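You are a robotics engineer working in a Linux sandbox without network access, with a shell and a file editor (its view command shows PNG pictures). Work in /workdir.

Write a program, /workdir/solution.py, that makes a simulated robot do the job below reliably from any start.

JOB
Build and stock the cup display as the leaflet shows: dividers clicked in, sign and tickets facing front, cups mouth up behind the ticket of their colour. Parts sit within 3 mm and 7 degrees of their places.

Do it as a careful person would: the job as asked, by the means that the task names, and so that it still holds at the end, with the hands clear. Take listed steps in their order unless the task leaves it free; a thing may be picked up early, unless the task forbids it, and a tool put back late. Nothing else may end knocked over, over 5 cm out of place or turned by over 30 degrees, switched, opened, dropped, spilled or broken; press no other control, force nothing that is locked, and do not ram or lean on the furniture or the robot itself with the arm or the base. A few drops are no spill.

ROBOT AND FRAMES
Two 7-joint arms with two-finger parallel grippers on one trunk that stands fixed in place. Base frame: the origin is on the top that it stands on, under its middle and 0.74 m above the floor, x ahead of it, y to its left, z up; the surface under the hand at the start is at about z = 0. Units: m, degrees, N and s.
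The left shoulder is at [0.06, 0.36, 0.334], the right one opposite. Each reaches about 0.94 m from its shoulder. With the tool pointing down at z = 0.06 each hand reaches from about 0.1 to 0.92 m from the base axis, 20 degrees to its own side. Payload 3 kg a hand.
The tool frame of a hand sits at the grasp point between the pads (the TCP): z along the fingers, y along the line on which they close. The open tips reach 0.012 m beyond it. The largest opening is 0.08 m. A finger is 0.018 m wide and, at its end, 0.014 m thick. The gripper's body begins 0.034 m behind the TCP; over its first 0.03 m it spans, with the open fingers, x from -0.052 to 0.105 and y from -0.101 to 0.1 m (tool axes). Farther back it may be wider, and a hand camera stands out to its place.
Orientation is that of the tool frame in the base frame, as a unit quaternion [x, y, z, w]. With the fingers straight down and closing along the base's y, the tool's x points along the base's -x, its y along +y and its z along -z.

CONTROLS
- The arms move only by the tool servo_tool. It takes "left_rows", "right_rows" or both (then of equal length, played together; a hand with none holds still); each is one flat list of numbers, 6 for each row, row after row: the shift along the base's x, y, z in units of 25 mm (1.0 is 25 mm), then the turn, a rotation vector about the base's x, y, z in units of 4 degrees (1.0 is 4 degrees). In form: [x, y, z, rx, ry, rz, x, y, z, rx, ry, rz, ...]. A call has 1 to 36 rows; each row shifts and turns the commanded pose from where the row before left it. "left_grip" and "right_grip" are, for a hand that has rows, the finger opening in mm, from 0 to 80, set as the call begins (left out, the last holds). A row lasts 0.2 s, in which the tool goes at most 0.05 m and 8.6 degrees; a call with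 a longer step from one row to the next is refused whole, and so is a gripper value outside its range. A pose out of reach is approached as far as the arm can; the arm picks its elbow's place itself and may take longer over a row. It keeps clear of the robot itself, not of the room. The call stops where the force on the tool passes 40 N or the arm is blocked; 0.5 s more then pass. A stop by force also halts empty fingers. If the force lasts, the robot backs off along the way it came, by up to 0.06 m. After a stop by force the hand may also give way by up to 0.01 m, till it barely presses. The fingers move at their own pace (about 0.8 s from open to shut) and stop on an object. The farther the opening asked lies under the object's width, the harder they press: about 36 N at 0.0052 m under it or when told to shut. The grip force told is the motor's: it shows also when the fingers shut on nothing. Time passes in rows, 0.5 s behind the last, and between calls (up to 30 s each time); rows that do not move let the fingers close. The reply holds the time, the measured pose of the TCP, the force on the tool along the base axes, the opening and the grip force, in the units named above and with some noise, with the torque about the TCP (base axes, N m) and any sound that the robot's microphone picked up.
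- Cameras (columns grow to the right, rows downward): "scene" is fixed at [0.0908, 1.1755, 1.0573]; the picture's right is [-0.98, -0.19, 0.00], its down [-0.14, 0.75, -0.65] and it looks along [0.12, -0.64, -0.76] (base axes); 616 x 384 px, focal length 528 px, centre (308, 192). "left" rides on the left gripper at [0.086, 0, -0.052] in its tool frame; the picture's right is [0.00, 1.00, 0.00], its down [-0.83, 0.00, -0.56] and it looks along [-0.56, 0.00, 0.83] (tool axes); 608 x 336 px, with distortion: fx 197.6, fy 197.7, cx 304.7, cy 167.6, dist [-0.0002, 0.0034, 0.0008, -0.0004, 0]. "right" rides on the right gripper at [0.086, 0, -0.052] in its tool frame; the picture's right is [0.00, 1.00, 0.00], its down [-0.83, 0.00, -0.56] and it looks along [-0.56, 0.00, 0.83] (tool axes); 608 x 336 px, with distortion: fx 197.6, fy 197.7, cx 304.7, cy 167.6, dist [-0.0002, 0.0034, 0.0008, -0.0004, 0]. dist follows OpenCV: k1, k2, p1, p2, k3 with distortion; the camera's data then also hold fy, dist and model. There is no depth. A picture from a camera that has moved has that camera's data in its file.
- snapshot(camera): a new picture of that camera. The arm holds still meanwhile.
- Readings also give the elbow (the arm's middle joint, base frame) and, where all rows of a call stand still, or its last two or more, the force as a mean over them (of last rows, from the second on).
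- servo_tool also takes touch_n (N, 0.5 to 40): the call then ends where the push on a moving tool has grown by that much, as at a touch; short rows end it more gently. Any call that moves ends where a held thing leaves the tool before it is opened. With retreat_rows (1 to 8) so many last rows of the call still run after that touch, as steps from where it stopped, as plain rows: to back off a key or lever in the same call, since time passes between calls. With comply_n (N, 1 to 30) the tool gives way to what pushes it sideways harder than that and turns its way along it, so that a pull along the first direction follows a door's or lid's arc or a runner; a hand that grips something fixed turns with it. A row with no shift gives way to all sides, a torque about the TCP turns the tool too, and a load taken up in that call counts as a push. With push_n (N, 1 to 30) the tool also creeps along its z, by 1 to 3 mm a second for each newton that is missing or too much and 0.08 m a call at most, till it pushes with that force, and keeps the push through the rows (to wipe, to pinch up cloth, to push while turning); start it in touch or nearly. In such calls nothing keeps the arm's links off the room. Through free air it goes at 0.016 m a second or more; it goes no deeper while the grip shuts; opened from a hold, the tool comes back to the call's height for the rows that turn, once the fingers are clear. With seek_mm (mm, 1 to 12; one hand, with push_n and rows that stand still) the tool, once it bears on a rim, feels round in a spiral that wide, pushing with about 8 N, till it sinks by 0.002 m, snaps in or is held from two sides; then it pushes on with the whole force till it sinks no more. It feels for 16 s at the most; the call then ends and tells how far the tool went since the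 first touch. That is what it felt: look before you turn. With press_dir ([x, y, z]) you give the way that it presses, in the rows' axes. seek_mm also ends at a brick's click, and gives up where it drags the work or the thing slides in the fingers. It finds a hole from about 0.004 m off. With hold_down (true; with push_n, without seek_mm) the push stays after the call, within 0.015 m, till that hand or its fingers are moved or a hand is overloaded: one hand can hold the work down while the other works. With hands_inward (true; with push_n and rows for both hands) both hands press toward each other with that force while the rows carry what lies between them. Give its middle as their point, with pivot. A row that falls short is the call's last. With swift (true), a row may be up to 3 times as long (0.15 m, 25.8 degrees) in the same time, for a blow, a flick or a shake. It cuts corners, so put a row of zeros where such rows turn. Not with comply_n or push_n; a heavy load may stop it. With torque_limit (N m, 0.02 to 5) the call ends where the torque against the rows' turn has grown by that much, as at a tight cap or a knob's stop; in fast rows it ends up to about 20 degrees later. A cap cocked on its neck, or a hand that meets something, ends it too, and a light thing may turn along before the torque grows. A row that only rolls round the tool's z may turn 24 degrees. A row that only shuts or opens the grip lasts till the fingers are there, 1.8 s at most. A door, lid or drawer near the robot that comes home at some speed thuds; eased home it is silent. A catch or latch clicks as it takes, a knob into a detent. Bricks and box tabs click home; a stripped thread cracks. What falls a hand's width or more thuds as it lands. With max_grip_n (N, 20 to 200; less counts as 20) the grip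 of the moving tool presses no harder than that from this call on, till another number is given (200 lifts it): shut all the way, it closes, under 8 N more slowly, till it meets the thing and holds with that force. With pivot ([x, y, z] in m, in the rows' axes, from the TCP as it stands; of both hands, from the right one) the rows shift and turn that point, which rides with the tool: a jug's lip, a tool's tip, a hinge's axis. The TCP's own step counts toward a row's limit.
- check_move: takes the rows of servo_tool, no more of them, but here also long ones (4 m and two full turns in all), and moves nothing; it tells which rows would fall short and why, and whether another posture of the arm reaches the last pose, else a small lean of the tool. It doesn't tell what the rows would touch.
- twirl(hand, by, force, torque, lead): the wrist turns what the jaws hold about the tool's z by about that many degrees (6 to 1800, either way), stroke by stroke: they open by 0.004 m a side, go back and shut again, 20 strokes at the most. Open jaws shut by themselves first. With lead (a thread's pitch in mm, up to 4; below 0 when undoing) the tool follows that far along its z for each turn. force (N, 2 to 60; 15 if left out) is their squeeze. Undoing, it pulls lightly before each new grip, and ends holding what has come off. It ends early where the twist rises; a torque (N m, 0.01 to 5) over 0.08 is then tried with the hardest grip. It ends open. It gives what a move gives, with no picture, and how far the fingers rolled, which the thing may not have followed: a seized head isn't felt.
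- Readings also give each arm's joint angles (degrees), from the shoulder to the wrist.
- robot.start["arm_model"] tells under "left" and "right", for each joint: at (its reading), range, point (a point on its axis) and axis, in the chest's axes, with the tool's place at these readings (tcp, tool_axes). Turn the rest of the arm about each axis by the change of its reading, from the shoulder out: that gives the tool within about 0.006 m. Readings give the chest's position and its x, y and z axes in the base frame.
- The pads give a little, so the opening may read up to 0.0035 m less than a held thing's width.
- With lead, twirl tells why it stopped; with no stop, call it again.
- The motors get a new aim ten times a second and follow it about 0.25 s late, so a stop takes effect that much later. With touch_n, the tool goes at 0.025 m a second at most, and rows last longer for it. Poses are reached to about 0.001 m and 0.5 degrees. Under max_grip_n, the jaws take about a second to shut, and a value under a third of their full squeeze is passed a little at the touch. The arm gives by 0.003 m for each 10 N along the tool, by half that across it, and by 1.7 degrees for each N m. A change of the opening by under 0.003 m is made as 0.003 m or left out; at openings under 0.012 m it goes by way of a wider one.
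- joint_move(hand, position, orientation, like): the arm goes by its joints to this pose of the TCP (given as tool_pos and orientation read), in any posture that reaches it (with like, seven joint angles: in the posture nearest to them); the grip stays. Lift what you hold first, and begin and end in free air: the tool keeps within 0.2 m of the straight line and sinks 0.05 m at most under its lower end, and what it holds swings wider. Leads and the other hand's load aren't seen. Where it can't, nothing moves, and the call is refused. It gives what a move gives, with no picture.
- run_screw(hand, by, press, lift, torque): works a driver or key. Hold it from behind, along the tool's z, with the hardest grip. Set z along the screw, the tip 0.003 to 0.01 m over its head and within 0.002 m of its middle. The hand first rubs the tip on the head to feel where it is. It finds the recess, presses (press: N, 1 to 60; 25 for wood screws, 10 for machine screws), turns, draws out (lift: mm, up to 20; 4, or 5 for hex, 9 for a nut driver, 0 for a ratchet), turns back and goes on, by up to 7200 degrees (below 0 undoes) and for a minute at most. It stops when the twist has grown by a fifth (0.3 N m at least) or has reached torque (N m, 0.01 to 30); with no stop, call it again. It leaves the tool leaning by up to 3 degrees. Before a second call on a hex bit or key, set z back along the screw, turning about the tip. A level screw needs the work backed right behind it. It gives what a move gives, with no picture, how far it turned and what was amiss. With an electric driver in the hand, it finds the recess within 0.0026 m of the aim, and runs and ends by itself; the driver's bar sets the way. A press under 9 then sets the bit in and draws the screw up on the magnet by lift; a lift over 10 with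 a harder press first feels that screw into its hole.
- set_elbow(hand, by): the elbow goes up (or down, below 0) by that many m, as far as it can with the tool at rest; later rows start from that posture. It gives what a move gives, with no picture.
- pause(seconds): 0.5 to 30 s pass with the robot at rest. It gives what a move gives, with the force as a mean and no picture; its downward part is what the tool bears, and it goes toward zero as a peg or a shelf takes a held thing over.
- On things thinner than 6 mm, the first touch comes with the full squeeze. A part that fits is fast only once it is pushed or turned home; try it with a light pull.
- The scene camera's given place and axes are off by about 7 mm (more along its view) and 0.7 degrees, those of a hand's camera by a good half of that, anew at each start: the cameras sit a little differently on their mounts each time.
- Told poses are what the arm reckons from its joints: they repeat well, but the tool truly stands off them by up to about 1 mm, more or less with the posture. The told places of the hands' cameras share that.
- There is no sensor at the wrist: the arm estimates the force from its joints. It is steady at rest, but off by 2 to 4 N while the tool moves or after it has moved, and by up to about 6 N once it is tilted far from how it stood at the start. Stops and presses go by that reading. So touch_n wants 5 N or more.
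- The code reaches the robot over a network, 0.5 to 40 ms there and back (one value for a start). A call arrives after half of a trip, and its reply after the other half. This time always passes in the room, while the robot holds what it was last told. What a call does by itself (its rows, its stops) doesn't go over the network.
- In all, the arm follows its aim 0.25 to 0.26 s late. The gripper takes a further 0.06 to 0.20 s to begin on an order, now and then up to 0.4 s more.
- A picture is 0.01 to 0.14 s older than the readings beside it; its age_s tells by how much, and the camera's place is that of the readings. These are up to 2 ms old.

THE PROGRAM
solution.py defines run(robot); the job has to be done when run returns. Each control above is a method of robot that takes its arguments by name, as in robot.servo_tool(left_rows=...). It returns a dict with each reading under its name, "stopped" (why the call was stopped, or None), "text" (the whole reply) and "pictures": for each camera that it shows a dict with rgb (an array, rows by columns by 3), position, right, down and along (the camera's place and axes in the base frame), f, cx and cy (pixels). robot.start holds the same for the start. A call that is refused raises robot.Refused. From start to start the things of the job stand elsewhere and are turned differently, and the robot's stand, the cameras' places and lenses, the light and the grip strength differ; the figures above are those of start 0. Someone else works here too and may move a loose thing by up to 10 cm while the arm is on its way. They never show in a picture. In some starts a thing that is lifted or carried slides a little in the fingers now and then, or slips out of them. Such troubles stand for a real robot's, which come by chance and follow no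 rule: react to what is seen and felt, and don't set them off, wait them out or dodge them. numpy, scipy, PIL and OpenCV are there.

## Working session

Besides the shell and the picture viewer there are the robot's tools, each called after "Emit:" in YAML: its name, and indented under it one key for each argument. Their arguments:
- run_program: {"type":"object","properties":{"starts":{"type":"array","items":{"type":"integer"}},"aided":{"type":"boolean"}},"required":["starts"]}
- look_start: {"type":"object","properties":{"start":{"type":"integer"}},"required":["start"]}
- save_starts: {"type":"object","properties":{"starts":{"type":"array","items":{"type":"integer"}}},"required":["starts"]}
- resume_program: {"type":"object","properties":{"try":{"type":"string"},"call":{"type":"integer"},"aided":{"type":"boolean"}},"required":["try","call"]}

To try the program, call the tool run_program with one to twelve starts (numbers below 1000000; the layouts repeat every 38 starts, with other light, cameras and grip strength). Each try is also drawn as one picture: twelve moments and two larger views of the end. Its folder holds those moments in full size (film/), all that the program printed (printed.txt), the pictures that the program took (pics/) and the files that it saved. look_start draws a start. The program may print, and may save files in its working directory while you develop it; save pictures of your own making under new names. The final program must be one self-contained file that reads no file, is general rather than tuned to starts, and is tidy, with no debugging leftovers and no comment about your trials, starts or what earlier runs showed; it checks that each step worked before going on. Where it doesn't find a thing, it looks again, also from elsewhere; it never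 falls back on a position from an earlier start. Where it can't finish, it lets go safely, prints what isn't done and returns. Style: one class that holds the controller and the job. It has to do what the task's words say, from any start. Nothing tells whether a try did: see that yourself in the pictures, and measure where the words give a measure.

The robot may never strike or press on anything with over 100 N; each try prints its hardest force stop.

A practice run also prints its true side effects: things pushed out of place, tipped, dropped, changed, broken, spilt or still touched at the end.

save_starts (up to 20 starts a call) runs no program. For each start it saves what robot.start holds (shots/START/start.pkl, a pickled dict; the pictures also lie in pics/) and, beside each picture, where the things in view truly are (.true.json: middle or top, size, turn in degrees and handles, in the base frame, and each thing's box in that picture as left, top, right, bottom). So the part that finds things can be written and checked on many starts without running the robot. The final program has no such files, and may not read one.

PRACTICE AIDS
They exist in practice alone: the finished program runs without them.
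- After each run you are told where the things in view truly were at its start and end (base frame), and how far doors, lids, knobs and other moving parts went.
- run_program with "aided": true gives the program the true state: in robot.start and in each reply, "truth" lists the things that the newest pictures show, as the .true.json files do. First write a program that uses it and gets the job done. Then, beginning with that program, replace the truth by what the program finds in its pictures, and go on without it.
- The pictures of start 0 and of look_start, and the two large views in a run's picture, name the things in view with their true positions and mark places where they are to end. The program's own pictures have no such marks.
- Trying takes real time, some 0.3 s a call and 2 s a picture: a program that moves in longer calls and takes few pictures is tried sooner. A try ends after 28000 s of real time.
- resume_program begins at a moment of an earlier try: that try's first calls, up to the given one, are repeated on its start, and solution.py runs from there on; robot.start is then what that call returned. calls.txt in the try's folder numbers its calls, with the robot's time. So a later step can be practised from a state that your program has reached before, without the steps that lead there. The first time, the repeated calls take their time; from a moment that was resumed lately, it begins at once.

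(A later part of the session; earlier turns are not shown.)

```bash
cd /workdir && cat src/b_model.py src/c_grasp.py
```

```text
# ---------------------------------------------------------------- the room and the kit

TABLE = solid(shift(0.4, 0, -0.5), (2, 2, 0.5))
WALLS = [solid(shift(1.33, 0, 0), (0.5, 2, 2)), solid(shift(-0.95, 0, 0), (0.5, 2, 2)),
         solid(shift(0, 1.5, 0), (2, 0.45, 2)), solid(shift(0, -1.5, 0), (2, 0.45, 2))]
LOW_THINGS = solid(shift(0.4, 0, 0), (2, 2, 0.055))
# The arms' feet and the mast between them, with the berth that the arms keep from them.
ROBOT_SOLIDS = np.array(
    [post(0.06, y, -0.1, 0.145, 0.097) for y in (-0.36, 0.36)]
    + [solid(shift(-0.03, y, 0), (0.09, 0.12, 0.145), 0.03) for y in (-0.36, 0.36)]
    + [post(0, 0, -0.1, 0.07, 0.053), solid(shift(-0.016, 0, 0.087), (0.099, 0.032, 0.023)),
       solid(shift(0, 0, 0.1) @ turn("y", -12.5) @ shift(z=0.5), (0.03, 0.03, 0.5), 0.03)])
ARM_MARGIN = 0.015
TRAVEL_MARGIN = 0.015

SIZE = {"divider": np.array([140, 4, 46]) * MM, "stop": np.array([52, 5, 50]) * MM,
        "ticket": np.array([52, 5, 36]) * MM, "sign": np.array([220, 4, 150]) * MM,
        "cup": np.array([58, 58, 60]) * MM}
RAIL_TOP, SEAT = 20 * MM, 6 * MM
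LANES = {"red": 70 * MM, "yellow": 0.0, "green": -70 * MM}
DIVIDER_ROWS = np.array([105, 35, -35, -105]) * MM
SLOT_ROW = {"ticket": -98 * MM, "stop": -76 * MM, "sign": 81 * MM}
CUP_ROWS = (-35 * MM, 35 * MM)
LIFT = 0.08
LET_GO_HEIGHT = {"divider": 0.0, "stop": 6 * MM, "ticket": 6 * MM, "sign": 0.0, "cup": 0.0}

# What each kind of thing fills, as boxes in its own frame: centre, half size and rounding in mm.
SHAPES = {
    "divider": [((0, 0, 0), (70, 2, 23), 0), ((0, 0, -17), (70, 6, 6), 0)],
    "stop": [((0, 0, 0), (26, 2.5, 25), 0)],
    "ticket": [((0, 0, 0), (26, 2.5, 18), 0)],
    "sign": [((0, 0, 0), (110, 2, 75), 0)],
    "cup": [((0, 0, 0), (29, 29, 30), 29)],
    "tray": [((0, 0, 3), (75, 123, 3), 0), ((-88.5, 0, 10), (18.5, 123, 10), 0),
             ((81.5, 0, 10), (11.5, 123, 10), 0)],
    "rack": [((0, 0, 9), (107, 38, 9), 0)],
    "holder": [((0, 0, 9), (123, 25, 9), 0)],
}


def thing(kind, pose, colour=None):
    return SimpleNamespace(kind=kind, pose=pose, colour=colour, place=None)


def solids_of(item):
    return [solid(item.pose @ frame(np.array(centre) * MM), np.array(half) * MM, rounding * MM)
            for centre, half, rounding in SHAPES[item.kind]]


def part_spheres(kind, pose):
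    """Spheres that fill a part."""
    if kind == "cup":
        return np.c_[apply(pose, [(0, 0, -0.006), (0, 0, 0.012)]), (0.03, 0.032)]
    length, _, height = SIZE[kind] / 2 - 5 * MM
    xs, zs = (np.linspace(-half, half, int(half / 0.011) + 2) for half in (length, height))
    grid = [(x, 0, z) for x in xs for z in zs]
    return np.c_[apply(pose, grid), np.full(len(grid), 7 * MM)]


CAMERA = frame((0.086, 0, -0.052), unit(np.array([[0, 1, 0], [-0.829, 0, -0.559], [-0.559, 0, 0.829]])).T)


class Setback(Exception):
    pass


# ---------------------------------------------------------------- grasps

def grasp(pose, width, opening, release, cost):
    """A tool pose in the part's frame, with the openings before and after the hold."""
    return SimpleNamespace(pose=pose, width=width, opening=opening, release=release, cost=cost)


def usable(kind, holds):
    """The grasps in which the gripper's body keeps off the part, cheapest first."""
    body = solids_of(thing(kind, np.eye(4)))
    return sorted((hold for hold in holds
                   if solid_gaps(apply(hold.pose, BODY_SPHERES[:, :3]), BODY_SPHERES[:, 3], body).min() > 4 * MM),
                  key=lambda hold: hold.cost)


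@functools.cache
def grasps_from_above(kind):
    length, thickness, height = SIZE[kind]
    found = []
    if kind == "cup":
        for lean, heading in itertools.product((0, 15, -15, 30, -30), range(15, 360, 30)):
            pose = turn("z", heading) @ shift(z=height / 2 + abs(lean) / 15 * MM) @ turn("y", lean) @ DOWN
            found.append(grasp(pose, length, length + 12 * MM, length + 6 * MM, abs(lean) / 30))
        return usable(kind, found)
    depths = {"divider": (9, 2), "stop": (7,), "ticket": (5,), "sign": (20,)}[kind]
    offsets = {"divider": (0, 15, -15), "sign": (0,)}.get(kind, (0, 10, -10))
    for lean, offset, depth, spare, flip in itertools.product(
            (0, 12, -12, 24, -24, 36, -36), offsets, depths, (16, 9), (0, 180)):
        pose = shift(offset * MM, 0, height / 2 - depth * MM) @ turn("y", lean) @ turn("z", flip) @ DOWN
        cost = abs(lean) / 40 + abs(offset) / 15 + 0.8 * (depth < depths[0]) + 0.5 * (spare < 16)
        found.append(grasp(pose, thickness, thickness + spare * MM, 13 * MM, cost))
    if kind in ("stop", "ticket"):
        for lean, offset, flip in itertools.product((0, 10, -10, 20, -20, 30, -30), (0, 4, -4), (90, -90)):
            pose = shift(0, offset * MM, height / 2 - 1 * MM) @ turn("x", lean) @ turn("z", flip) @ DOWN
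            cost = 0.4 + abs(lean) / 40 + abs(offset) / 8
            found.append(grasp(pose, length, length + 12 * MM, length + 5 * MM, cost))
    return usable(kind, found)


def alike(kind, pose):
    """The poses in which a part looks the same."""
    turns = {"cup": range(0, 360, 30), "divider": (0, 180), "stop": (0, 180)}.get(kind, (0,))
    return [pose @ turn("z", angle) for angle in turns]
```

```bash
cd /workdir && cat src/d_motion.py src/e_handle.py dev.py
```

```text
class CupDisplay:
    """The controller and the job."""

    def __init__(self, robot):
        self.robot = robot
        self.now = robot.start
        self.aim = {hand: self.tool(hand) for hand in HANDS}
        self.load = dict.fromkeys(HANDS)
        self.things = []
        self.fixtures = [TABLE, *WALLS]
        self.random = np.random.default_rng(0)

    # ------------------------------------------------------------ readings

    def tool(self, hand):
        return frame(self.now[f"{hand}_tool_pos"], Rotation.from_quat(self.now[f"{hand}_orientation"]).as_matrix())

    def joints(self, hand):
        return np.radians(READING_SIGN * np.array(self.now[f"{hand}_joint angles"]) + READING_ZERO)

    def opening(self, hand):
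        return self.now[f"{hand}_width"]

    # ------------------------------------------------------------ short straight moves

    def servo(self, hand, *poses, pace=0.03, rest=0, opening=None, **options):
        """Leads the tool through the poses at `pace` metres a row. False if it was stopped on the way."""
        rows, last = [], self.aim[hand]
        for pose in poses:
            move, spin = step_between(last, pose)
            count = int(np.ceil(max(norm(move) / pace, norm(spin) / min(8, 400 * pace), 1)))
            rows += [np.r_[move / 0.025, spin / 4] / count] * count
            last = pose
        rows += [np.zeros(6)] * rest
        if opening is not None:
            options[f"{hand}_grip"] = float(np.clip(opening / MM, 0, 80))
        for first in range(0, len(rows), 36):
            options[f"{hand}_rows"] = np.concatenate(rows[first:first + 36]).tolist()
            self.now = self.robot.servo_tool(**options)
            if self.now["stopped"] or "out of reach" in self.now["text"]:
                self.aim[hand] = self.tool(hand)
                return False
        self.aim[hand] = self.tool(hand) if "push_n" in options else last
        return True

    def set_opening(self, hand, opening, **options):
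        self.servo(hand, rest=1, opening=opening, **options)
        for _ in range(4):
            before = self.opening(hand)
            if opening > 0 and abs(before - opening) < 1.5 * MM:
                return
            self.servo(hand, rest=1)
            if abs(self.opening(hand) - before) < 0.3 * MM:
                return

    # ------------------------------------------------------------ keeping clear

    def solids(self, without=()):
        held = [load.item for load in self.load.values() if load]
        standing = [item for item in self.things if not any(item is other for other in (*without, *held))]
        return self.fixtures + [row for item in standing for row in solids_of(item)]

    def on_tool(self, hand):
        load = self.load[hand]
        spheres = hand_spheres(self.opening(hand))
        return np.vstack([spheres, part_spheres(load.item.kind, load.pose)]) if load else spheres

    def slack(self, hand, joints, on_tool, solids, margin, other_joints=None):
        """How much more room each posture has than it needs."""
        centres, radii = arm_spheres(hand, joints, on_tool)
        other = OTHER[hand]
        others, other_radii = arm_spheres(
            other, self.joints(other) if other_joints is None else other_joints, self.on_tool(other))
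        low, high = centres.min((0, 1)) - 0.16, centres.max((0, 1)) + 0.16
        near = ((others[0] > low) & (others[0] < high)).all(1)
        shoulder, forearm, riding = slice(0, 10), slice(22, 28), slice(len(LINK_SPHERES), None)
        margins = np.r_[np.full(len(LINK_SPHERES), ARM_MARGIN), np.full(len(on_tool), margin)]
        free, sizes = centres[:, 10:], radii[10:]
        return np.min([
            (solid_gaps(free, sizes, solids) - margins[10:]).min(1),
            solid_gaps(free, sizes, ROBOT_SOLIDS).min(1),
            sphere_gaps(centres, radii, others[0, near], other_radii[near]) - ARM_MARGIN,
            sphere_gaps(centres[:, 22:], radii[22:], centres[:, shoulder], radii[shoulder]) - ARM_MARGIN,
            sphere_gaps(centres[:, riding], radii[riding], centres[:, forearm], radii[forearm]) - ARM_MARGIN], 0)

    def posture_for(self, hand, poses, on_tool, solids, margin, other_joints=None):
        """The easiest posture at the last pose from which the tool can go straight along the poses."""
        joints = postures(hand, poses[0])
        joints = joints[(limit_gap(joints) > 0.05) & (joints[:, 3] < -0.7)]
        cost = (0.25 * joints[:, 2] ** 2 + 0.15 * joints[:, 4] ** 2 + 2 * np.exp(-limit_gap(joints) / 0.15)
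                + 0.15 * np.abs(joints - self.joints(hand)) @ JOINT_LEVER)
        order = np.argsort(cost)
        for batch in (order[:8:2], order[8::max(1, len(order) // 24)]):
            kept, price = joints[batch], cost[batch]
            for index, pose in enumerate(poses):
                if len(kept) and index:
                    kept, arrived = follow(hand, kept, pose)
                    good = arrived & (limit_gap(kept) > 0.04) & (kept[:, 3] < -0.65)
                    kept, price = kept[good], price[good]
                if len(kept):
                    slack = self.slack(hand, kept, on_tool, solids, margin, other_joints)
                    kept, price = kept[slack > 0], (price + 0.3 * np.exp(-np.abs(slack) / 0.005))[slack > 0]
            if len(kept):
                return SimpleNamespace(joints=kept[price.argmin()], cost=price.min())
        return None

    # ------------------------------------------------------------ long moves

    def route(self, hand, goal):
        """Postures that lead to the goal through free air."""
        start, on_tool, solids = self.joints(hand), self.on_tool(hand), self.solids() + [LOW_THINGS]
        ends = np.array([start, goal])
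        tight = np.minimum(self.slack(hand, ends, on_tool, solids, TRAVEL_MARGIN), 0) - 2 * MM

        def length(a, b):
            return np.abs(a - b) @ JOINT_LEVER

        def roomy(joints):
            needed = np.minimum((tight + 0.05 * length(joints[:, None], ends)).min(1), 0)
            return self.slack(hand, joints, on_tool, solids, TRAVEL_MARGIN) >= needed

        def advance(origin, target):
            """The last free posture on the straight way to the target."""
            way = np.linspace(origin, target, int(length(origin, target) / 0.03) + 2)
            for first in range(1, len(way), 16):
                free = roomy(way[first:first + 16])
                if not free.all():
                    return way[max(first + free.argmin() - 2, 0)]
            return target

        def grow(tree, target):
            """Extends a tree of ways toward the target and returns the new way."""
            nearest = tree[length(np.array([way[-1] for way in tree]), target).argmin()]
            end = advance(nearest[-1], target)
            if length(end, nearest[-1]) < 1e-6:
                return nearest
            middle = (nearest[-1] + end) / 2
            tree += [nearest + [middle], nearest + [middle, end]]
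            return tree[-1]

        def straightened(way):
            last = next(k for k in range(len(way) - 1, 0, -1) if k == 1 or advance(way[0], way[k]) is way[k])
            return [way[last]] + (straightened(way[last:]) if last < len(way) - 1 else [])

        trees = [[start]], [[goal]]
        for attempt in range(500):
            side = attempt % 2
            if attempt == 0:
                target = start
            elif attempt < 7:
                rise = shift(0.02 * ((attempt - 1) // 2), 0, 0.07 * ((attempt + 1) // 2))
                target = follow(hand, ends[side], rise @ tool_pose(hand, ends[side]), 6)[0][0]
            else:
                blend = self.random.dirichlet((0.5, 0.5, 0.5)) @ [start, goal, RAISED]
                target = blend + self.random.normal(0, min(0.2 + attempt / 150, 0.9), 7)
            way = grow(trees[side], np.clip(target, JOINT_LOW + 0.04, JOINT_HIGH - 0.04) if attempt else start)
            back = grow(trees[1 - side], way[-1])
            if length(way[-1], back[-1]) < 1e-6:
                whole = way + back[-2::-1]
                return straightened(whole[::-1] if side else whole)
        raise Setback(f"no free way for the {hand} arm")

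    def joint_step(self, hand, goal):
        """One straight move in the joints, cut in two where it would swing wide or is refused."""
        start, pose = self.joints(hand), tool_pose(hand, goal)
        way = link_frames(hand, np.linspace(start, goal, 13))[1][:, -1]
        if (norm(way - np.linspace(way[0], way[-1], 13)).max() < 0.12
                and way[:, 2].min() > min(way[0, 2], way[-1, 2]) - 0.03):
            try:
                self.now = self.robot.joint_move(
                    hand=hand, position=pose[:3, 3].tolist(),
                    orientation=Rotation.from_matrix(pose[:3, :3]).as_quat().tolist(),
                    like=((np.degrees(goal) - READING_ZERO) * READING_SIGN).tolist())
            except self.robot.Refused:
                if np.abs(goal - start).max() < 0.15:
                    raise Setback(f"the {hand} arm refused a move") from None
            else:
                self.aim[hand] = pose
                if self.now["stopped"] or norm(self.tool(hand)[:3, 3] - pose[:3, 3]) > 4 * MM:
                    self.aim[hand] = self.tool(hand)
                    raise Setback(f"the {hand} arm was stopped on its way")
                return
        self.joint_step(hand, (start + goal) / 2)
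        self.joint_step(hand, goal)

    def travel(self, hand, goal):
        if np.abs(goal - self.joints(hand)).max() > 0.02:
            for joints in self.route(hand, goal):
                self.joint_step(hand, joints)

    def park(self, hand):
        if np.abs(RAISED - self.joints(hand)).max() > 0.1:
            self.travel(hand, RAISED)

    def go_to(self, hand, pose):
        """Takes the tool to a pose in free air. False if no posture reaches it."""
        found = self.posture_for(hand, [pose], self.on_tool(hand), self.solids() + [LOW_THINGS], TRAVEL_MARGIN)
        if found:
            self.travel(hand, found.joints)
        return bool(found)

    # ------------------------------------------------------------ choosing a grasp

    def approach(self, hand, tool, opening, solids, lift):
        """The posture above a tool pose from which the open hand can go straight down to it."""
        spheres = hand_spheres(opening)
        centres = np.array([apply(shift(z=up) @ tool, spheres[:, :3]) for up in (0, 0.008, 0.02)])
        gaps = solid_gaps(centres, spheres[:, 3], solids) - MM
        if gaps.min() < 0 or solid_gaps(centres, spheres[:, 3], ROBOT_SOLIDS).min() < 0:
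            return None
        poses = [shift(z=share * lift) @ tool for share in (0, 0.5, 1)]
        found = self.posture_for(hand, poses, BODY_SPHERES, solids, -0.01, RAISED)
        if found:
            found.cost += np.exp(-gaps.min() / (2 * MM))
        return found

    def plan_transfer(self, item, goal, hands=HANDS):
        """The cheapest grasp with which one hand can take the part and leave it at the goal."""
        solids, known, best = self.solids(without=[item]), {}, None

        def approach(hand, tool, opening):
            key = (hand, (tool.round(4) + 0.0).tobytes(), opening)
            if key not in known:
                known[key] = self.approach(hand, tool, opening, solids, LIFT)
            return known[key]

        for hold, hand in itertools.product(grasps_from_above(item.kind), hands):
            if best and hold.cost + 1.0 > best.cost:
                break
            take = approach(hand, item.pose @ hold.pose, hold.opening)
            for end in alike(item.kind, goal) if take else ():
                leave = approach(hand, shift(z=LET_GO_HEIGHT[item.kind]) @ end @ hold.pose, hold.release)
                if leave and (not best or hold.cost + take.cost + leave.cost < best.cost):
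                    best = SimpleNamespace(item=item, hand=hand, hold=hold, end=end, take=take.joints,
                                           leave=leave.joints, cost=hold.cost + take.cost + leave.cost)
        return best


# ======== development only
import time as _time, pickle as _pickle, traceback as _tb
np.set_printoptions(suppress=True,linewidth=200)
_LOG=None
def log(*a):
    global _LOG
    if _LOG is None: _LOG=open('log.txt','w')
    _LOG.write(' '.join(str(x) for x in a)+'\n'); _LOG.flush()
def mm(v): return (np.asarray(v)*1000).round(1)
def show(s,h,tag=''):
    d,r=step_between(s.aim[h],s.tool(h))
    extra=[l for l in s.now['text'].split('\n') if not l.startswith(('left_','right_','time_s','chest','left joints','right joints','stop'))]
    log(tag,h[0],mm(s.tool(h)[:3,3]),'e',mm(d),r.round(1),'F',np.round(s.now[h+'_ft_force']).astype(int),'w',mm(s.opening(h)),(s.now['stopped'] or '')[:110],extra or '')
def truth_things(T):
    out=[]
    for t in T:
        n=t['name'];c=t['centre'];col=next((k for k in LANES if k in n),None)
        if 'divider' in n:
            P=planar(c[0],c[1],t['yaw']+90,c[2])
            if t['tilt']>45: P=planar(c[0],c[1],t['yaw']+90,c[2])@turn('x',96)
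            out.append(thing('divider',P))
        elif 'front stop' in n: out.append(thing('stop',planar(c[0],c[1],t['yaw']+180,c[2])))
        elif 'price ticket' in n: out.append(thing('ticket',planar(c[0],c[1],t['yaw']+180,c[2]),col))
        elif n=='header sign': out.append(thing('sign',planar(c[0],c[1],t['yaw']+180,c[2])))
        elif n.startswith('small') and n.endswith('cup'): out.append(thing('cup',planar(c[0],c[1],0,c[2]),col))
    return out
def goals(tray):
    return dict(divider=[tray@planar(0,y,0,SEAT+.023) for y in DIVIDER_ROWS],
      stop=[tray@planar(SLOT_ROW['stop'],y,90,SEAT+.025) for y in LANES.values()],
      ticket=[tray@planar(SLOT_ROW['ticket'],y,90,SEAT+.018) for y in LANES.values()],
      cup=[tray@planar(x,y,0,SEAT+.03) for y in LANES.values() for x in CUP_ROWS],
      sign=[tray@planar(SLOT_ROW['sign'],0,90,SEAT+.075)])
def desc(p):
    if not p: return None
    z=p.hold.pose[:3,2]
    return f"{p.hand[0]} {'edge' if .03<p.hold.width<.055 else 'face'} lean{np.degrees(np.arccos(-z[2])):.0f} at{mm(p.hold.pose[:3,3]).astype(int).tolist()} op{p.hold.opening*1000:.0f} c{p.cost:.1f}".replace(', ',',')
def setup(robot,y):
    s=CupDisplay(robot); T=robot.start['truth']; T=T['things'] if isinstance(T,dict) else T
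    s.things=truth_things(T); tray=planar(.302,y,0); s.things.append(thing('tray',tray))
    s.fixtures+=[solid(shift(.72,y,0),(.14,.3,.27))]
    return s,tray,goals(tray)
def take(s,p,**kw):
    h=p.hand; s.park(OTHER[h]); s.set_opening(h,p.hold.opening); s.travel(h,p.take); T=p.item.pose@p.hold.pose
    s.servo(h,shift(z=.03)@T); s.servo(h,T,touch_n=12,pace=.006); show(s,h,'down')
    s.set_opening(h,0,**kw); show(s,h,'shut'); s.load[h]=SimpleNamespace(item=p.item,pose=inverse(p.hold.pose))
    s.servo(h,shift(z=.02)@T,pace=.005); s.servo(h,shift(z=LIFT)@T); show(s,h,'up')
def poser(p,side=1):
    L,_,H=SIZE[p.item.kind]; c=np.array([side*L/2,0,-H/2])
    def posed(dx,dy,sink,pitch,lean=0):
        return p.end@frame(c)@shift(side*dx*MM,dy*MM,RAIL_TOP-SEAT-sink*MM)@turn('y',side*pitch)@turn('x',lean)@frame(-c)@p.hold.pose
    return posed
def where(s,p,tag,side=1):
    L,_,H=SIZE[p.item.kind]; c=np.array([side*L/2,0,-H/2]);h=p.hand
    P=inverse(p.end)@s.tool(h)@inverse(p.hold.pose); d=(apply(P,c)-c)*1000
    e,r=step_between(s.aim[h],s.tool(h)); e=p.end[:3,:3].T@e
    extra=[l for l in s.now['text'].split('\n') if not l.startswith(('left_','right_','time_s','chest','left joints','right joints','stop'))]
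    log(tag,'dx %.1f dy %.1f sink %.1f'%(side*d[0],d[1],14-d[2]),'rot',Rotation.from_matrix(P[:3,:3]).as_rotvec(degrees=True).round(1),'e',mm(e),'F',(p.end[:3,:3].T@s.now[h+'_ft_force']).round().astype(int),'w',mm(s.opening(h)),(s.now['stopped'] or '')[25:90],extra or '')
def leave(s,p):
    h=p.hand; s.set_opening(h,p.hold.release); s.load[h]=None; p.item.pose=p.end; p.item.place=1
    s.servo(h,shift(z=.03)@s.aim[h],pace=.01); s.servo(h,shift(z=.05)@s.aim[h]); s.robot.snapshot(camera=h)
def offs(s,p,side=1):
    L,_,H=SIZE[p.item.kind]; c=np.array([side*L/2,0,-H/2])
    d=(apply(inverse(p.end)@s.tool(p.hand)@inverse(p.hold.pose),c)-c)*1000
    return side*d[0],d[1],14-d[2]
def rawjm(s,h,q,tag='',like=True):
    T=tool_pose(h,q); t=s.now['time_s']
    try:
        k=dict(like=((np.degrees(q)-READING_ZERO)*READING_SIGN).tolist()) if like else {}
        s.now=s.robot.joint_move(hand=h,position=T[:3,3].tolist(),orientation=Rotation.from_matrix(T[:3,:3]).as_quat().tolist(),**k); s.aim[h]=T
        log(tag,np.degrees(q).round(),mm(T[:3,3]),'got',np.degrees(s.joints(h)).round(),round(s.now['time_s']-t,1)); return True
    except s.robot.Refused as e: log(tag,np.degrees(q).round(),mm(T[:3,3]),'REFUSED',e); return False
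```

```bash
cd /workdir; cat ex11.py ex8.py ex9.py ex7.py; cat vis.py fit.py mont.py; cat plantest.py
```

```text
def slot(s,p,off,pitch,side=1,push=8,final=8):
    h=p.hand; posed=poser(p,side)
    s.servo(h,posed(-3,off,-2,pitch),rest=1); where(s,p,'above',side)
    t=s.now['time_s']
    s.servo(h,rest=10,push_n=push,seek_mm=4,press_dir=[0,0,-1]); where(s,p,'seek %.1f'%(s.now['time_s']-t),side)
    dx,dy,z=offs(s,p,side)
    s.servo(h,posed(3,dy,min(z-.5,4),pitch),touch_n=5,pace=.001); where(s,p,'wall',side)
    dx,dy,z=offs(s,p,side)
    s.servo(h,posed(dx-.3,dy,z,0),pace=.002); where(s,p,'level',side)
    s.servo(h,posed(dx-.3,dy,final,0),pace=.002,touch_n=12); where(s,p,'push',side)
def run(robot):
    s,tray,G=setup(robot,.13); s.park('left'); s.park('right')
    tr=robot.start['truth']; tr=tr['things'] if isinstance(tr,dict) else tr
    for t in tr:
        if 'cup' not in t['name'][-4:] and 'stop' not in t['name']: log(t)
    T={t.colour:t for t in s.things if t.kind=='ticket'}
    for c,k,off in (('red',0,-1.5),('yellow',1,1.5),('green',2,0)):
        LET_GO_HEIGHT['ticket']=.007
        p=s.plan_transfer(T[c],G['ticket'][k]); log(c,desc(p))
        if not p:
            LET_GO_HEIGHT['ticket']=0
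            p=s.plan_transfer(T[c],planar(.3,.13,90,.018+SEAT)); log(desc(p)); h=p.hand
            take(s,p); s.travel(h,p.leave); s.servo(h,shift(z=.01)@p.end@p.hold.pose); s.servo(h,shift(z=-.0007)@p.end@p.hold.pose,pace=.002,rest=1); show(s,h,'stand'); leave(s,p)
            LET_GO_HEIGHT['ticket']=.007
            p=s.plan_transfer(T[c],G['ticket'][k]); log(c,desc(p))
        h=p.hand
        take(s,p); s.robot.snapshot(camera=h); s.travel(h,p.leave); slot(s,p,off,6,-1 if k else 1,final=7); leave(s,p)
    sign=[t for t in s.things if t.kind=='sign'][0]; sign.pose=sign.pose@turn('x',0)
    p=s.plan_transfer(sign,G['sign'][0]); log(desc(p)); h=p.hand
    take(s,p); s.robot.snapshot(camera=h); s.travel(h,p.leave); slot(s,p,1,1.5,push=5,final=17); leave(s,p)
def run(robot):
    s,tray,G=setup(robot,.13); s.park('left'); s.park('right')
    for k,it in enumerate([t for t in s.things if t.kind=='divider']):
        p=s.plan_transfer(it,G['divider'][k]); log(desc(p)); h=p.hand
        take(s,p); s.travel(h,p.leave); posed=poser(p); pitch=2.5
        s.servo(h,posed(-3,0,-5,pitch),rest=1); where(s,p,'above')
        s.servo(h,posed(-3,0,4,pitch),touch_n=5,pace=.002); where(s,p,'sunk')
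        s.servo(h,posed(3,0,4,pitch),touch_n=5,pace=.001); where(s,p,'wall')
        dx=(apply(inverse(p.end)@s.tool(h)@inverse(p.hold.pose),[.07,0,-.023])[0]-.07)*1000
        s.servo(h,posed(dx-.5,0,4,0),pace=.002); where(s,p,'level')
        for z in (7,10,12,14,16,18,20,22):
            s.servo(h,posed(dx-.8,0,z,0),pace=.002,rest=1); where(s,p,z)
        s.servo(h,posed(dx-.8,0,14,0),pace=.002); where(s,p,'back')
        s.servo(h,posed(dx-.8,0,11,0),pace=.002,rest=1); where(s,p,'pull')
        s.servo(h,posed(dx-.8,0,14,0),pace=.002); leave(s,p)
def run(robot):
    s,tray,G=setup(robot,.13); s.park('left'); s.park('right')
    stops=sorted([t for t in s.things if t.kind=='stop'],key=lambda t:-t.pose[1,3])
    for k,(it,off) in enumerate(zip([stops[1],stops[0],stops[2]],(0,-3,1.5))):
        p=s.plan_transfer(it,G['stop'][[1,0,2][k]]); log(desc(p)); h=p.hand
        take(s,p); s.travel(h,p.leave); posed=poser(p); pitch=6
        sg=np.sign(p.end[0,1])
        s.servo(h,posed(-3,-off*sg,-2,pitch),rest=1); where(s,p,'above sg%d'%sg)
        t=s.now['time_s']
        s.servo(h,rest=10,push_n=8,seek_mm=4,press_dir=[0,0,-1]); where(s,p,'seek %.1f'%(s.now['time_s']-t))
        dx,dy,z=offs(s,p)
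        s.servo(h,posed(dx,dy,3,pitch),pace=.002); where(s,p,'up')
        s.servo(h,posed(3,dy,3,pitch),touch_n=5,pace=.001); where(s,p,'wall')
        dx,dy,z=offs(s,p)
        s.servo(h,posed(dx-.3,dy,3,0),pace=.002); where(s,p,'level')
        s.servo(h,posed(dx-.3,dy,18,0),pace=.002,touch_n=12); where(s,p,'push')
        dx,dy,z=offs(s,p)
        for a,b in ((1.5,0),(-1.5,0),(0,1.5),(0,-1.5)):
            s.servo(h,posed(dx+a,dy+b,z-1,0),rest=2); where(s,p,'play')
        s.servo(h,posed(dx,dy,z-1,0)); leave(s,p)
def camera_pose(position,azimuth,lean):
    return frame(position)@turn('z',azimuth)@turn('y',34-lean)@DOWN@shift(*-CAMERA[:3,3])
def run(robot):
    s=CupDisplay(robot)
    s.fixtures+=[solid(shift(.7,0,0),(.14,2,.27)),solid(shift(.5,0,0),(.2,2,.16))]
    truth={}
    def snap(h):
        r=robot.snapshot(camera=h)
        for t in r.get('truth',[]) if isinstance(r.get('truth',[]),list) else r['truth'].get('things',[]):
            truth[(t['name'],tuple(t['centre']))]=t
    t0=_time.time(); s.park('left')
    for h,ys in (('right',(0,-.22,-.44)),('left',(.66,.44,.22))):
        for y in ys:
            ok=s.go_to(h,camera_pose((.25,y,.36),0,14)); log(h,y,ok,np.degrees(s.joints(h)).round(),round(_time.time()-t0,1),s.now['time_s']); snap(h)
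        if h=='right': s.park(h)
    _pickle.dump(list(truth.values()),open('truth.pkl','wb'))
import numpy as np, cv2, json, pickle
from PIL import Image
def load(path):
    d=json.load(open(path[:-4]+'.json'))
    for k in ('position','right','down','along'): d[k]=np.array(d[k])
    d['rgb']=np.array(Image.open(path).convert('RGB'))
    return d
def proj(c,P):
    P=np.asarray(P,float)-c['position']
    x,y,z=P@c['right'],P@c['down'],P@c['along']
    z=np.where(z>1e-3,z,np.nan)
    x=x/z;y=y/z
    if 'dist' in c:
        k1,k2,p1,p2,k3=c['dist'];r=x*x+y*y;s=1+r*(k1+r*(k2+r*k3))
        x,y=x*s+2*p1*x*y+p2*(r+2*x*x),y*s+p1*(r+2*y*y)+2*p2*x*y
    return np.stack([c['cx']+c['f']*x,c['cy']+c.get('fy',c['f'])*y],-1)
def rect(c,o,u,v,nu,nv,off=0.0):
    g=np.array(o)+np.arange(nu)[None,:,None]*np.array(u)+np.arange(nv)[:,None,None]*np.array(v)
    m=np.nan_to_num(proj(c,g)+off,nan=-10).astype(np.float32)
    return cv2.remap(c['rgb'],m[...,0],m[...,1],cv2.INTER_CUBIC)
def shift(s):
    T=json.load(open(f'/workdir/shots/{s}/pics/000_scene.true.json'))['things']
    y=max(t['centre'][1] for t in T if t['name']=='small green cup' and t['centre'][0]<0.4)
    return round((y-0.148)/0.1)*0.1
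import numpy as np, cv2
from scipy.spatial.transform import Rotation as Rot
from scipy.ndimage import map_coordinates
from scipy.optimize import least_squares
from vis import *
def corrected(c,e):
    "e: 6 numbers; shift (m) and turn (rad) in camera axes"
    A=np.array([c['right'],c['down'],c['along']]).T
    u,_,vt=np.linalg.svd(A);A=u@vt
    d=dict(c); d['position']=c['position']+A@e[:3]; B=A@Rot.from_rotvec(e[3:6]).as_matrix()
    d['right'],d['down'],d['along']=B.T
    if len(e)>6: d['f']=c['f']*(1+e[6]); d['fy']=c['fy']*(1+e[6])
    if len(e)>7: d['cx']=c['cx']+e[7]; d['cy']=c['cy']+e[8]
    return d
def gray(c,lin=False):
    g=c['rgb'].astype(np.float32).mean(2)
    if lin: g=(g/255)**2.2*255*3
    return cv2.GaussianBlur(g,(0,0),0.6)
def samples(segs,n):
    "segs: list of (a,b,pol); returns points, dirs; dark side is to the left of a->b seen from +z if pol=1"
    P=[];D=[];I=[]
    for k,((a,b),m) in enumerate(zip(segs,n)):
        a=np.array(a);b=np.array(b)
        t=(np.arange(m)+0.5)/m
        if m==1: t=np.array([.5])
        else: t=0.08+0.84*t
        P.append(a+t[:,None]*(b-a));D.append(np.tile((b-a)/np.linalg.norm(b-a),(m,1)));I+= [k]*m
    return np.vstack(P),np.vstack(D),np.array(I)
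def search(c,g,P,D,S,rad,minc=2.0):
    "S: 3D vector pointing to the brighter side. returns target px, normal, strength"
    p=proj(c,P);t=proj(c,P+D*1e-4)-p;t/=np.linalg.norm(t,axis=1)[:,None]
    n=np.stack([-t[:,1],t[:,0]],1); s=proj(c,P+S*1e-4)-p
    n*=np.sign((n*s).sum(1))[:,None]
    o=np.arange(-rad-0.5,rad+0.51,0.25)
    v=0
    for w in (-1,0,1):
        q=p[:,None]+o[None,:,None]*n[:,None]+w*t[:,None]
        v=v+map_coordinates(g,[np.nan_to_num(q[...,1]),np.nan_to_num(q[...,0])],order=1,mode='nearest')/3
    gr=v[:,4:]-v[:,:-4];o=o[2:-2]
    k=np.clip(gr.argmax(1),1,len(o)-2);i=np.arange(len(k))
    a,b,cc=gr[i,k-1],gr[i,k],gr[i,k+1]
    off=o[k]+0.25*np.clip(0.5*(a-cc)/np.minimum(a-2*b+cc,-1e-6),-1,1)
    H,W=g.shape
    ok=(b>minc)&(b>=a)&(b>=cc)&(p[:,0]>3)&(p[:,0]<W-4)&(p[:,1]>3)&(p[:,1]<H-4)
    return p+off[:,None]*n,n,b,ok
def draw(c,segs,sc=3,col=(255,0,0)):
    im=cv2.resize(np.clip(c['rgb']*1.5,0,255).astype(np.uint8),None,fx=sc,fy=sc,interpolation=cv2.INTER_CUBIC)
    for a,b in segs:
        p=proj(c,np.linspace(a,b,12))
        if np.isnan(p).any(): continue
        cv2.polylines(im,[np.round(((p+0.5)*sc-0.5)*16).astype(np.int32)],False,col,1,cv2.LINE_AA,4)
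    return im
import sys
from PIL import Image, ImageDraw
# mont.py out cols scale rot files...  (file:x0,y0,x1,y1 crops)
out,cols,sc,rot=sys.argv[1],int(sys.argv[2]),float(sys.argv[3]),int(sys.argv[4])
ims=[]
for f in sys.argv[5:]:
    c=None
    if ':' in f: f,c=f.split(':'); c=[int(x) for x in c.split(',')]
    im=Image.open(f).convert('RGB')
    if c: im=im.crop(c)
    if rot: im=im.rotate(rot,expand=True)
    im=im.resize((int(im.width*sc),int(im.height*sc)),Image.BICUBIC)
    ImageDraw.Draw(im).text((3,3),f.split('/')[-1][:-4],fill=(255,255,0))
    ims.append(im)
w=max(i.width for i in ims);h=max(i.height for i in ims)
o=Image.new('RGB',(w*cols,h*((len(ims)+cols-1)//cols)))
for k,i in enumerate(ims): o.paste(i,((k%cols)*w,(k//cols)*h))
o.save(out)
import sys,json,time; sys.path.insert(0,'/workdir')
from solution import *
import solution as S, mock
def load_truth(k):
    T={}
    for c in ['scene','left','right']:
        for t in json.load(open(f'/workdir/shots/{k}/pics/000_{c}.true.json'))['things']: T[(t['name'],tuple(t['centre']))]=t
    return list(T.values())
def tray_y(k,things):
    c=sorted((t for t in things if t.kind=='cup' and t.colour=='green'),key=lambda t:t.pose[0,3])[0]
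    return .33+round((c.pose[1,3]-.148)/.05)*.05
for k in map(int,sys.argv[1:]):
    m=mock.Mock(S,k); s=CupDisplay(m); s.things=truth_things(load_truth(k)); y=tray_y(k,s.things)
    tray=planar(.3,y,0); s.things.append(thing('tray',tray)); G=goals(tray); s.park('left'); s.park('right'); t0=time.time()
    print('== start',k,'tray',round(y,2))
    for kind in ('divider','stop','ticket','cup','sign'):
        todo=list(enumerate(G[kind])); out=[]
        if kind in ("stop","ticket"): todo=[todo[1],todo[0],todo[2]]
        while todo:
            best=None
            for i,g in todo:
                col=list(LANES)[i//(2 if kind=='cup' else 1)] if kind in('cup','ticket') else None
                for it in s.things:
                    if it.kind==kind and it.place is None and it.colour==col and it.pose[2,2]>.9:
                        p=s.plan_transfer(it,g)
                        if p and (not best or p.cost<best[0].cost): best=(p,i)
                if best: break
            if not best:
                left=[t for t in s.things if t.kind==kind and t.place is None and t.pose[2,2]>.9]
                if not left: break
                if kind in('stop','ticket') and not any(hasattr(t,'re') for t in left):
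                    it=left[0] if len(left)<3 else sorted(left,key=lambda t:t.pose[1,3])[1]
                    p=s.plan_transfer(it,planar(.25,y+.22,0,SIZE[kind][2]/2)) or s.plan_transfer(it,planar(.25,y-.22,0,SIZE[kind][2]/2+.06))
                    out.append('REGRASP '+str(desc(p))); it.re=1; it.pose=planar(.45,y,90,SIZE[kind][2]/2); continue
                out.append(f'FAIL {[i for i,_ in todo]}'); break
            p,i=best; p.item.pose=p.end; p.item.place=i; todo=[t for t in todo if t[0]!=i]; out.append(f'{i}:'+desc(p))
        print(kind,'; '.join(out))
    print('t',round(time.time()-t0,1))
```

View /workdir/start0/pics/000_scene.png

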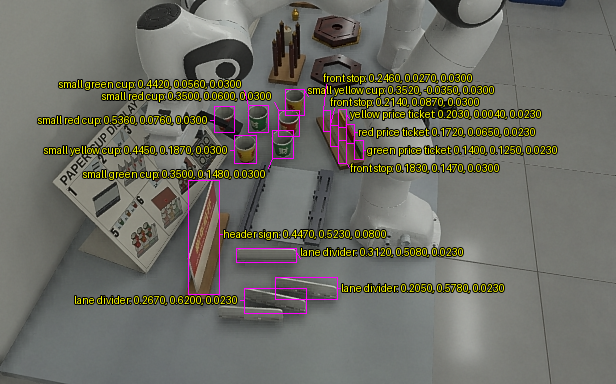

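```bash
cd /workdir && tail -n 14 runs/019_start5/log.txt | cut -c1-220; tail -n 22 runs/019_start5/calls.txt | cut -c1-150; python3 mont.py tmp/m.png 2 1.3 180 runs/019_start5/pics/232_left.png runs/019_start5/pics/244_left.png runs/019_start5/pics/114_left.png runs/019_start5/pics/211_left.png; ls runs/019_start5 runs/019_start5/film
```

```text
above dx -2.5 dy 0.1 sink -2.0 rot [ 0.2 -6.1  0.1] e [-0.5 -0.   0.1] F [0 0 0] w 51.3  
seek 5.4 dx -1.1 dy 0.6 sink 14.5 rot [-0.  -5.2 -0.3] e [0. 0. 0.] F [1 0 1] w 51.3 and): it sank and bears again, or is held from two sides; the com ['the left tool went since the first touch: [-0.0003, -0.0011, -0.006
wall dx -0.8 dy 0.8 sink 11.0 rot [-0.  -5.7 -0.1] e [0. 0. 0.] F [ 1  0 -2] w 51.3 nd): the force on the tool changed by as much as was asked; the c 
level dx -0.6 dy 0.7 sink 11.2 rot [-0.  -0.2 -0.1] e [-0.6 -0.2 -0.1] F [-1 -1 -1] w 51.3  
push dx -0.8 dy 0.2 sink 7.6 rot [-0.  -0.2 -0.1] e [-0.4 -0.7 -0.5] F [ 0 -1 -3] w 51.3  
l face lean0 at[0,0,55] op20 c1.4
down l [406.2 435.  134.9] e [ 0.2  0.  -0.1] [-0.2 -0.2  0.1] F [-2  0  0] w 20.1  
shut l [406.4 435.  135. ] e [0.4 0.  0. ] [-0.2 -0.4 -0.1] F [-1  0  0] w 3.4  
up l [405.4 434.9 215.8] e [-0.6 -0.1  0.8] [-0.1 -0.2  0.1] F [ 2  1 -2] w 3.8  
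above dx -3.1 dy 0.8 sink -2.3 rot [-0.   1.5 -0.2] e [-0.2  0.1  0.3] F [ 2  0 -2] w 3.8  
seek 18.2 dx -2.8 dy -0.3 sink 11.2 rot [ 0.1  1.5 -0.5] e [0. 0. 0.] F [2 0 2] w 3.8  ['the left tool went since the first touch: [0.0001, 0.0004, -0.0027]']
wall dx 2.1 dy 0.1 sink 6.3 rot [-0.2  1.6  0.5] e [-0.6 -0.1 -2. ] F [ 0  1 -2] w 3.4  
level dx 0.3 dy 0.4 sink 7.1 rot [0.2 0.4 0.5] e [-0.6 -1.2 -0. ] F [4 2 6] w 3.4  
push dx -0.4 dy 0.3 sink 9.3 rot [-0.1  0.6  0.6] e [0. 0. 0.] F [0 2 3] w 3.4 nd): the force on the tool changed by as much as was asked; the c 
182 281.4 s servo_tool
183 282.8 s servo_tool
184 282.8 s snapshot
185 284.0 s servo_tool
186 286.5 s joint_move
187 287.4 s servo_tool
188 289.2 s servo_tool
189 290.3 s servo_tool
190 291.0 s servo_tool
191 292.4 s servo_tool
192 293.5 s servo_tool
193 293.5 s snapshot
194 295.3 s joint_move
195 296.6 s servo_tool
196 314.8 s servo_tool
197 317.3 s servo_tool
198 318.6 s servo_tool
199 320.1 s servo_tool
200 321.0 s servo_tool
201 322.1 s servo_tool
202 323.1 s servo_tool
203 323.1 s snapshot
runs/019_start5:
calls.txt
film
film.png
log.txt
pics
printed.txt
solution.py

runs/019_start5/film:
00_127s.png
01_143s.png
02_152s.png
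03_170s.png
04_180s.png
05_201s.png
06_213s.png
07_239s.png
08_253s.png
09_281s.png
10_297s.png
11_323s.pngTraceback (most recent call last):
  File "/workdir/mont.py", line 9, in <module>
    im=Image.open(f).convert('RGB')
       ~~~~~~~~~~^^^
    fp = builtins.open(filename, "rb")
FileNotFoundError: [Errno 2] No such file or directory: 'runs/019_start5/pics/114_left.png'
```

View /workdir/tmp/m.png

```text
The path /workdir/tmp/m.png does not exist. Please provide a valid path.
```

```bash
cd /workdir && ls runs/019_start5/pics runs; python3 mont.py tmp/m.png 2 1.3 180 $(ls runs/019_start5/pics/*.png | tail -n 6)
```

```text
runs:
002_start1
004_start5
005_start19
006_start4
007_start4
008_start4
009_start4
010_start4
011_start6
012_start6
013_start5
014_start5
015_start5
016_start5
017_start5
018_start5
019_start5

runs/019_start5/pics:
124_left.json
124_left.png
137_right.json
137_right.png
148_right.json
148_right.png
173_left.json
173_left.png
187_right.json
187_right.png
198_right.json
198_right.png
211_left.json
211_left.png
223_left.json
223_left.png
232_left.json
232_left.png
244_left.json
244_left.png
```

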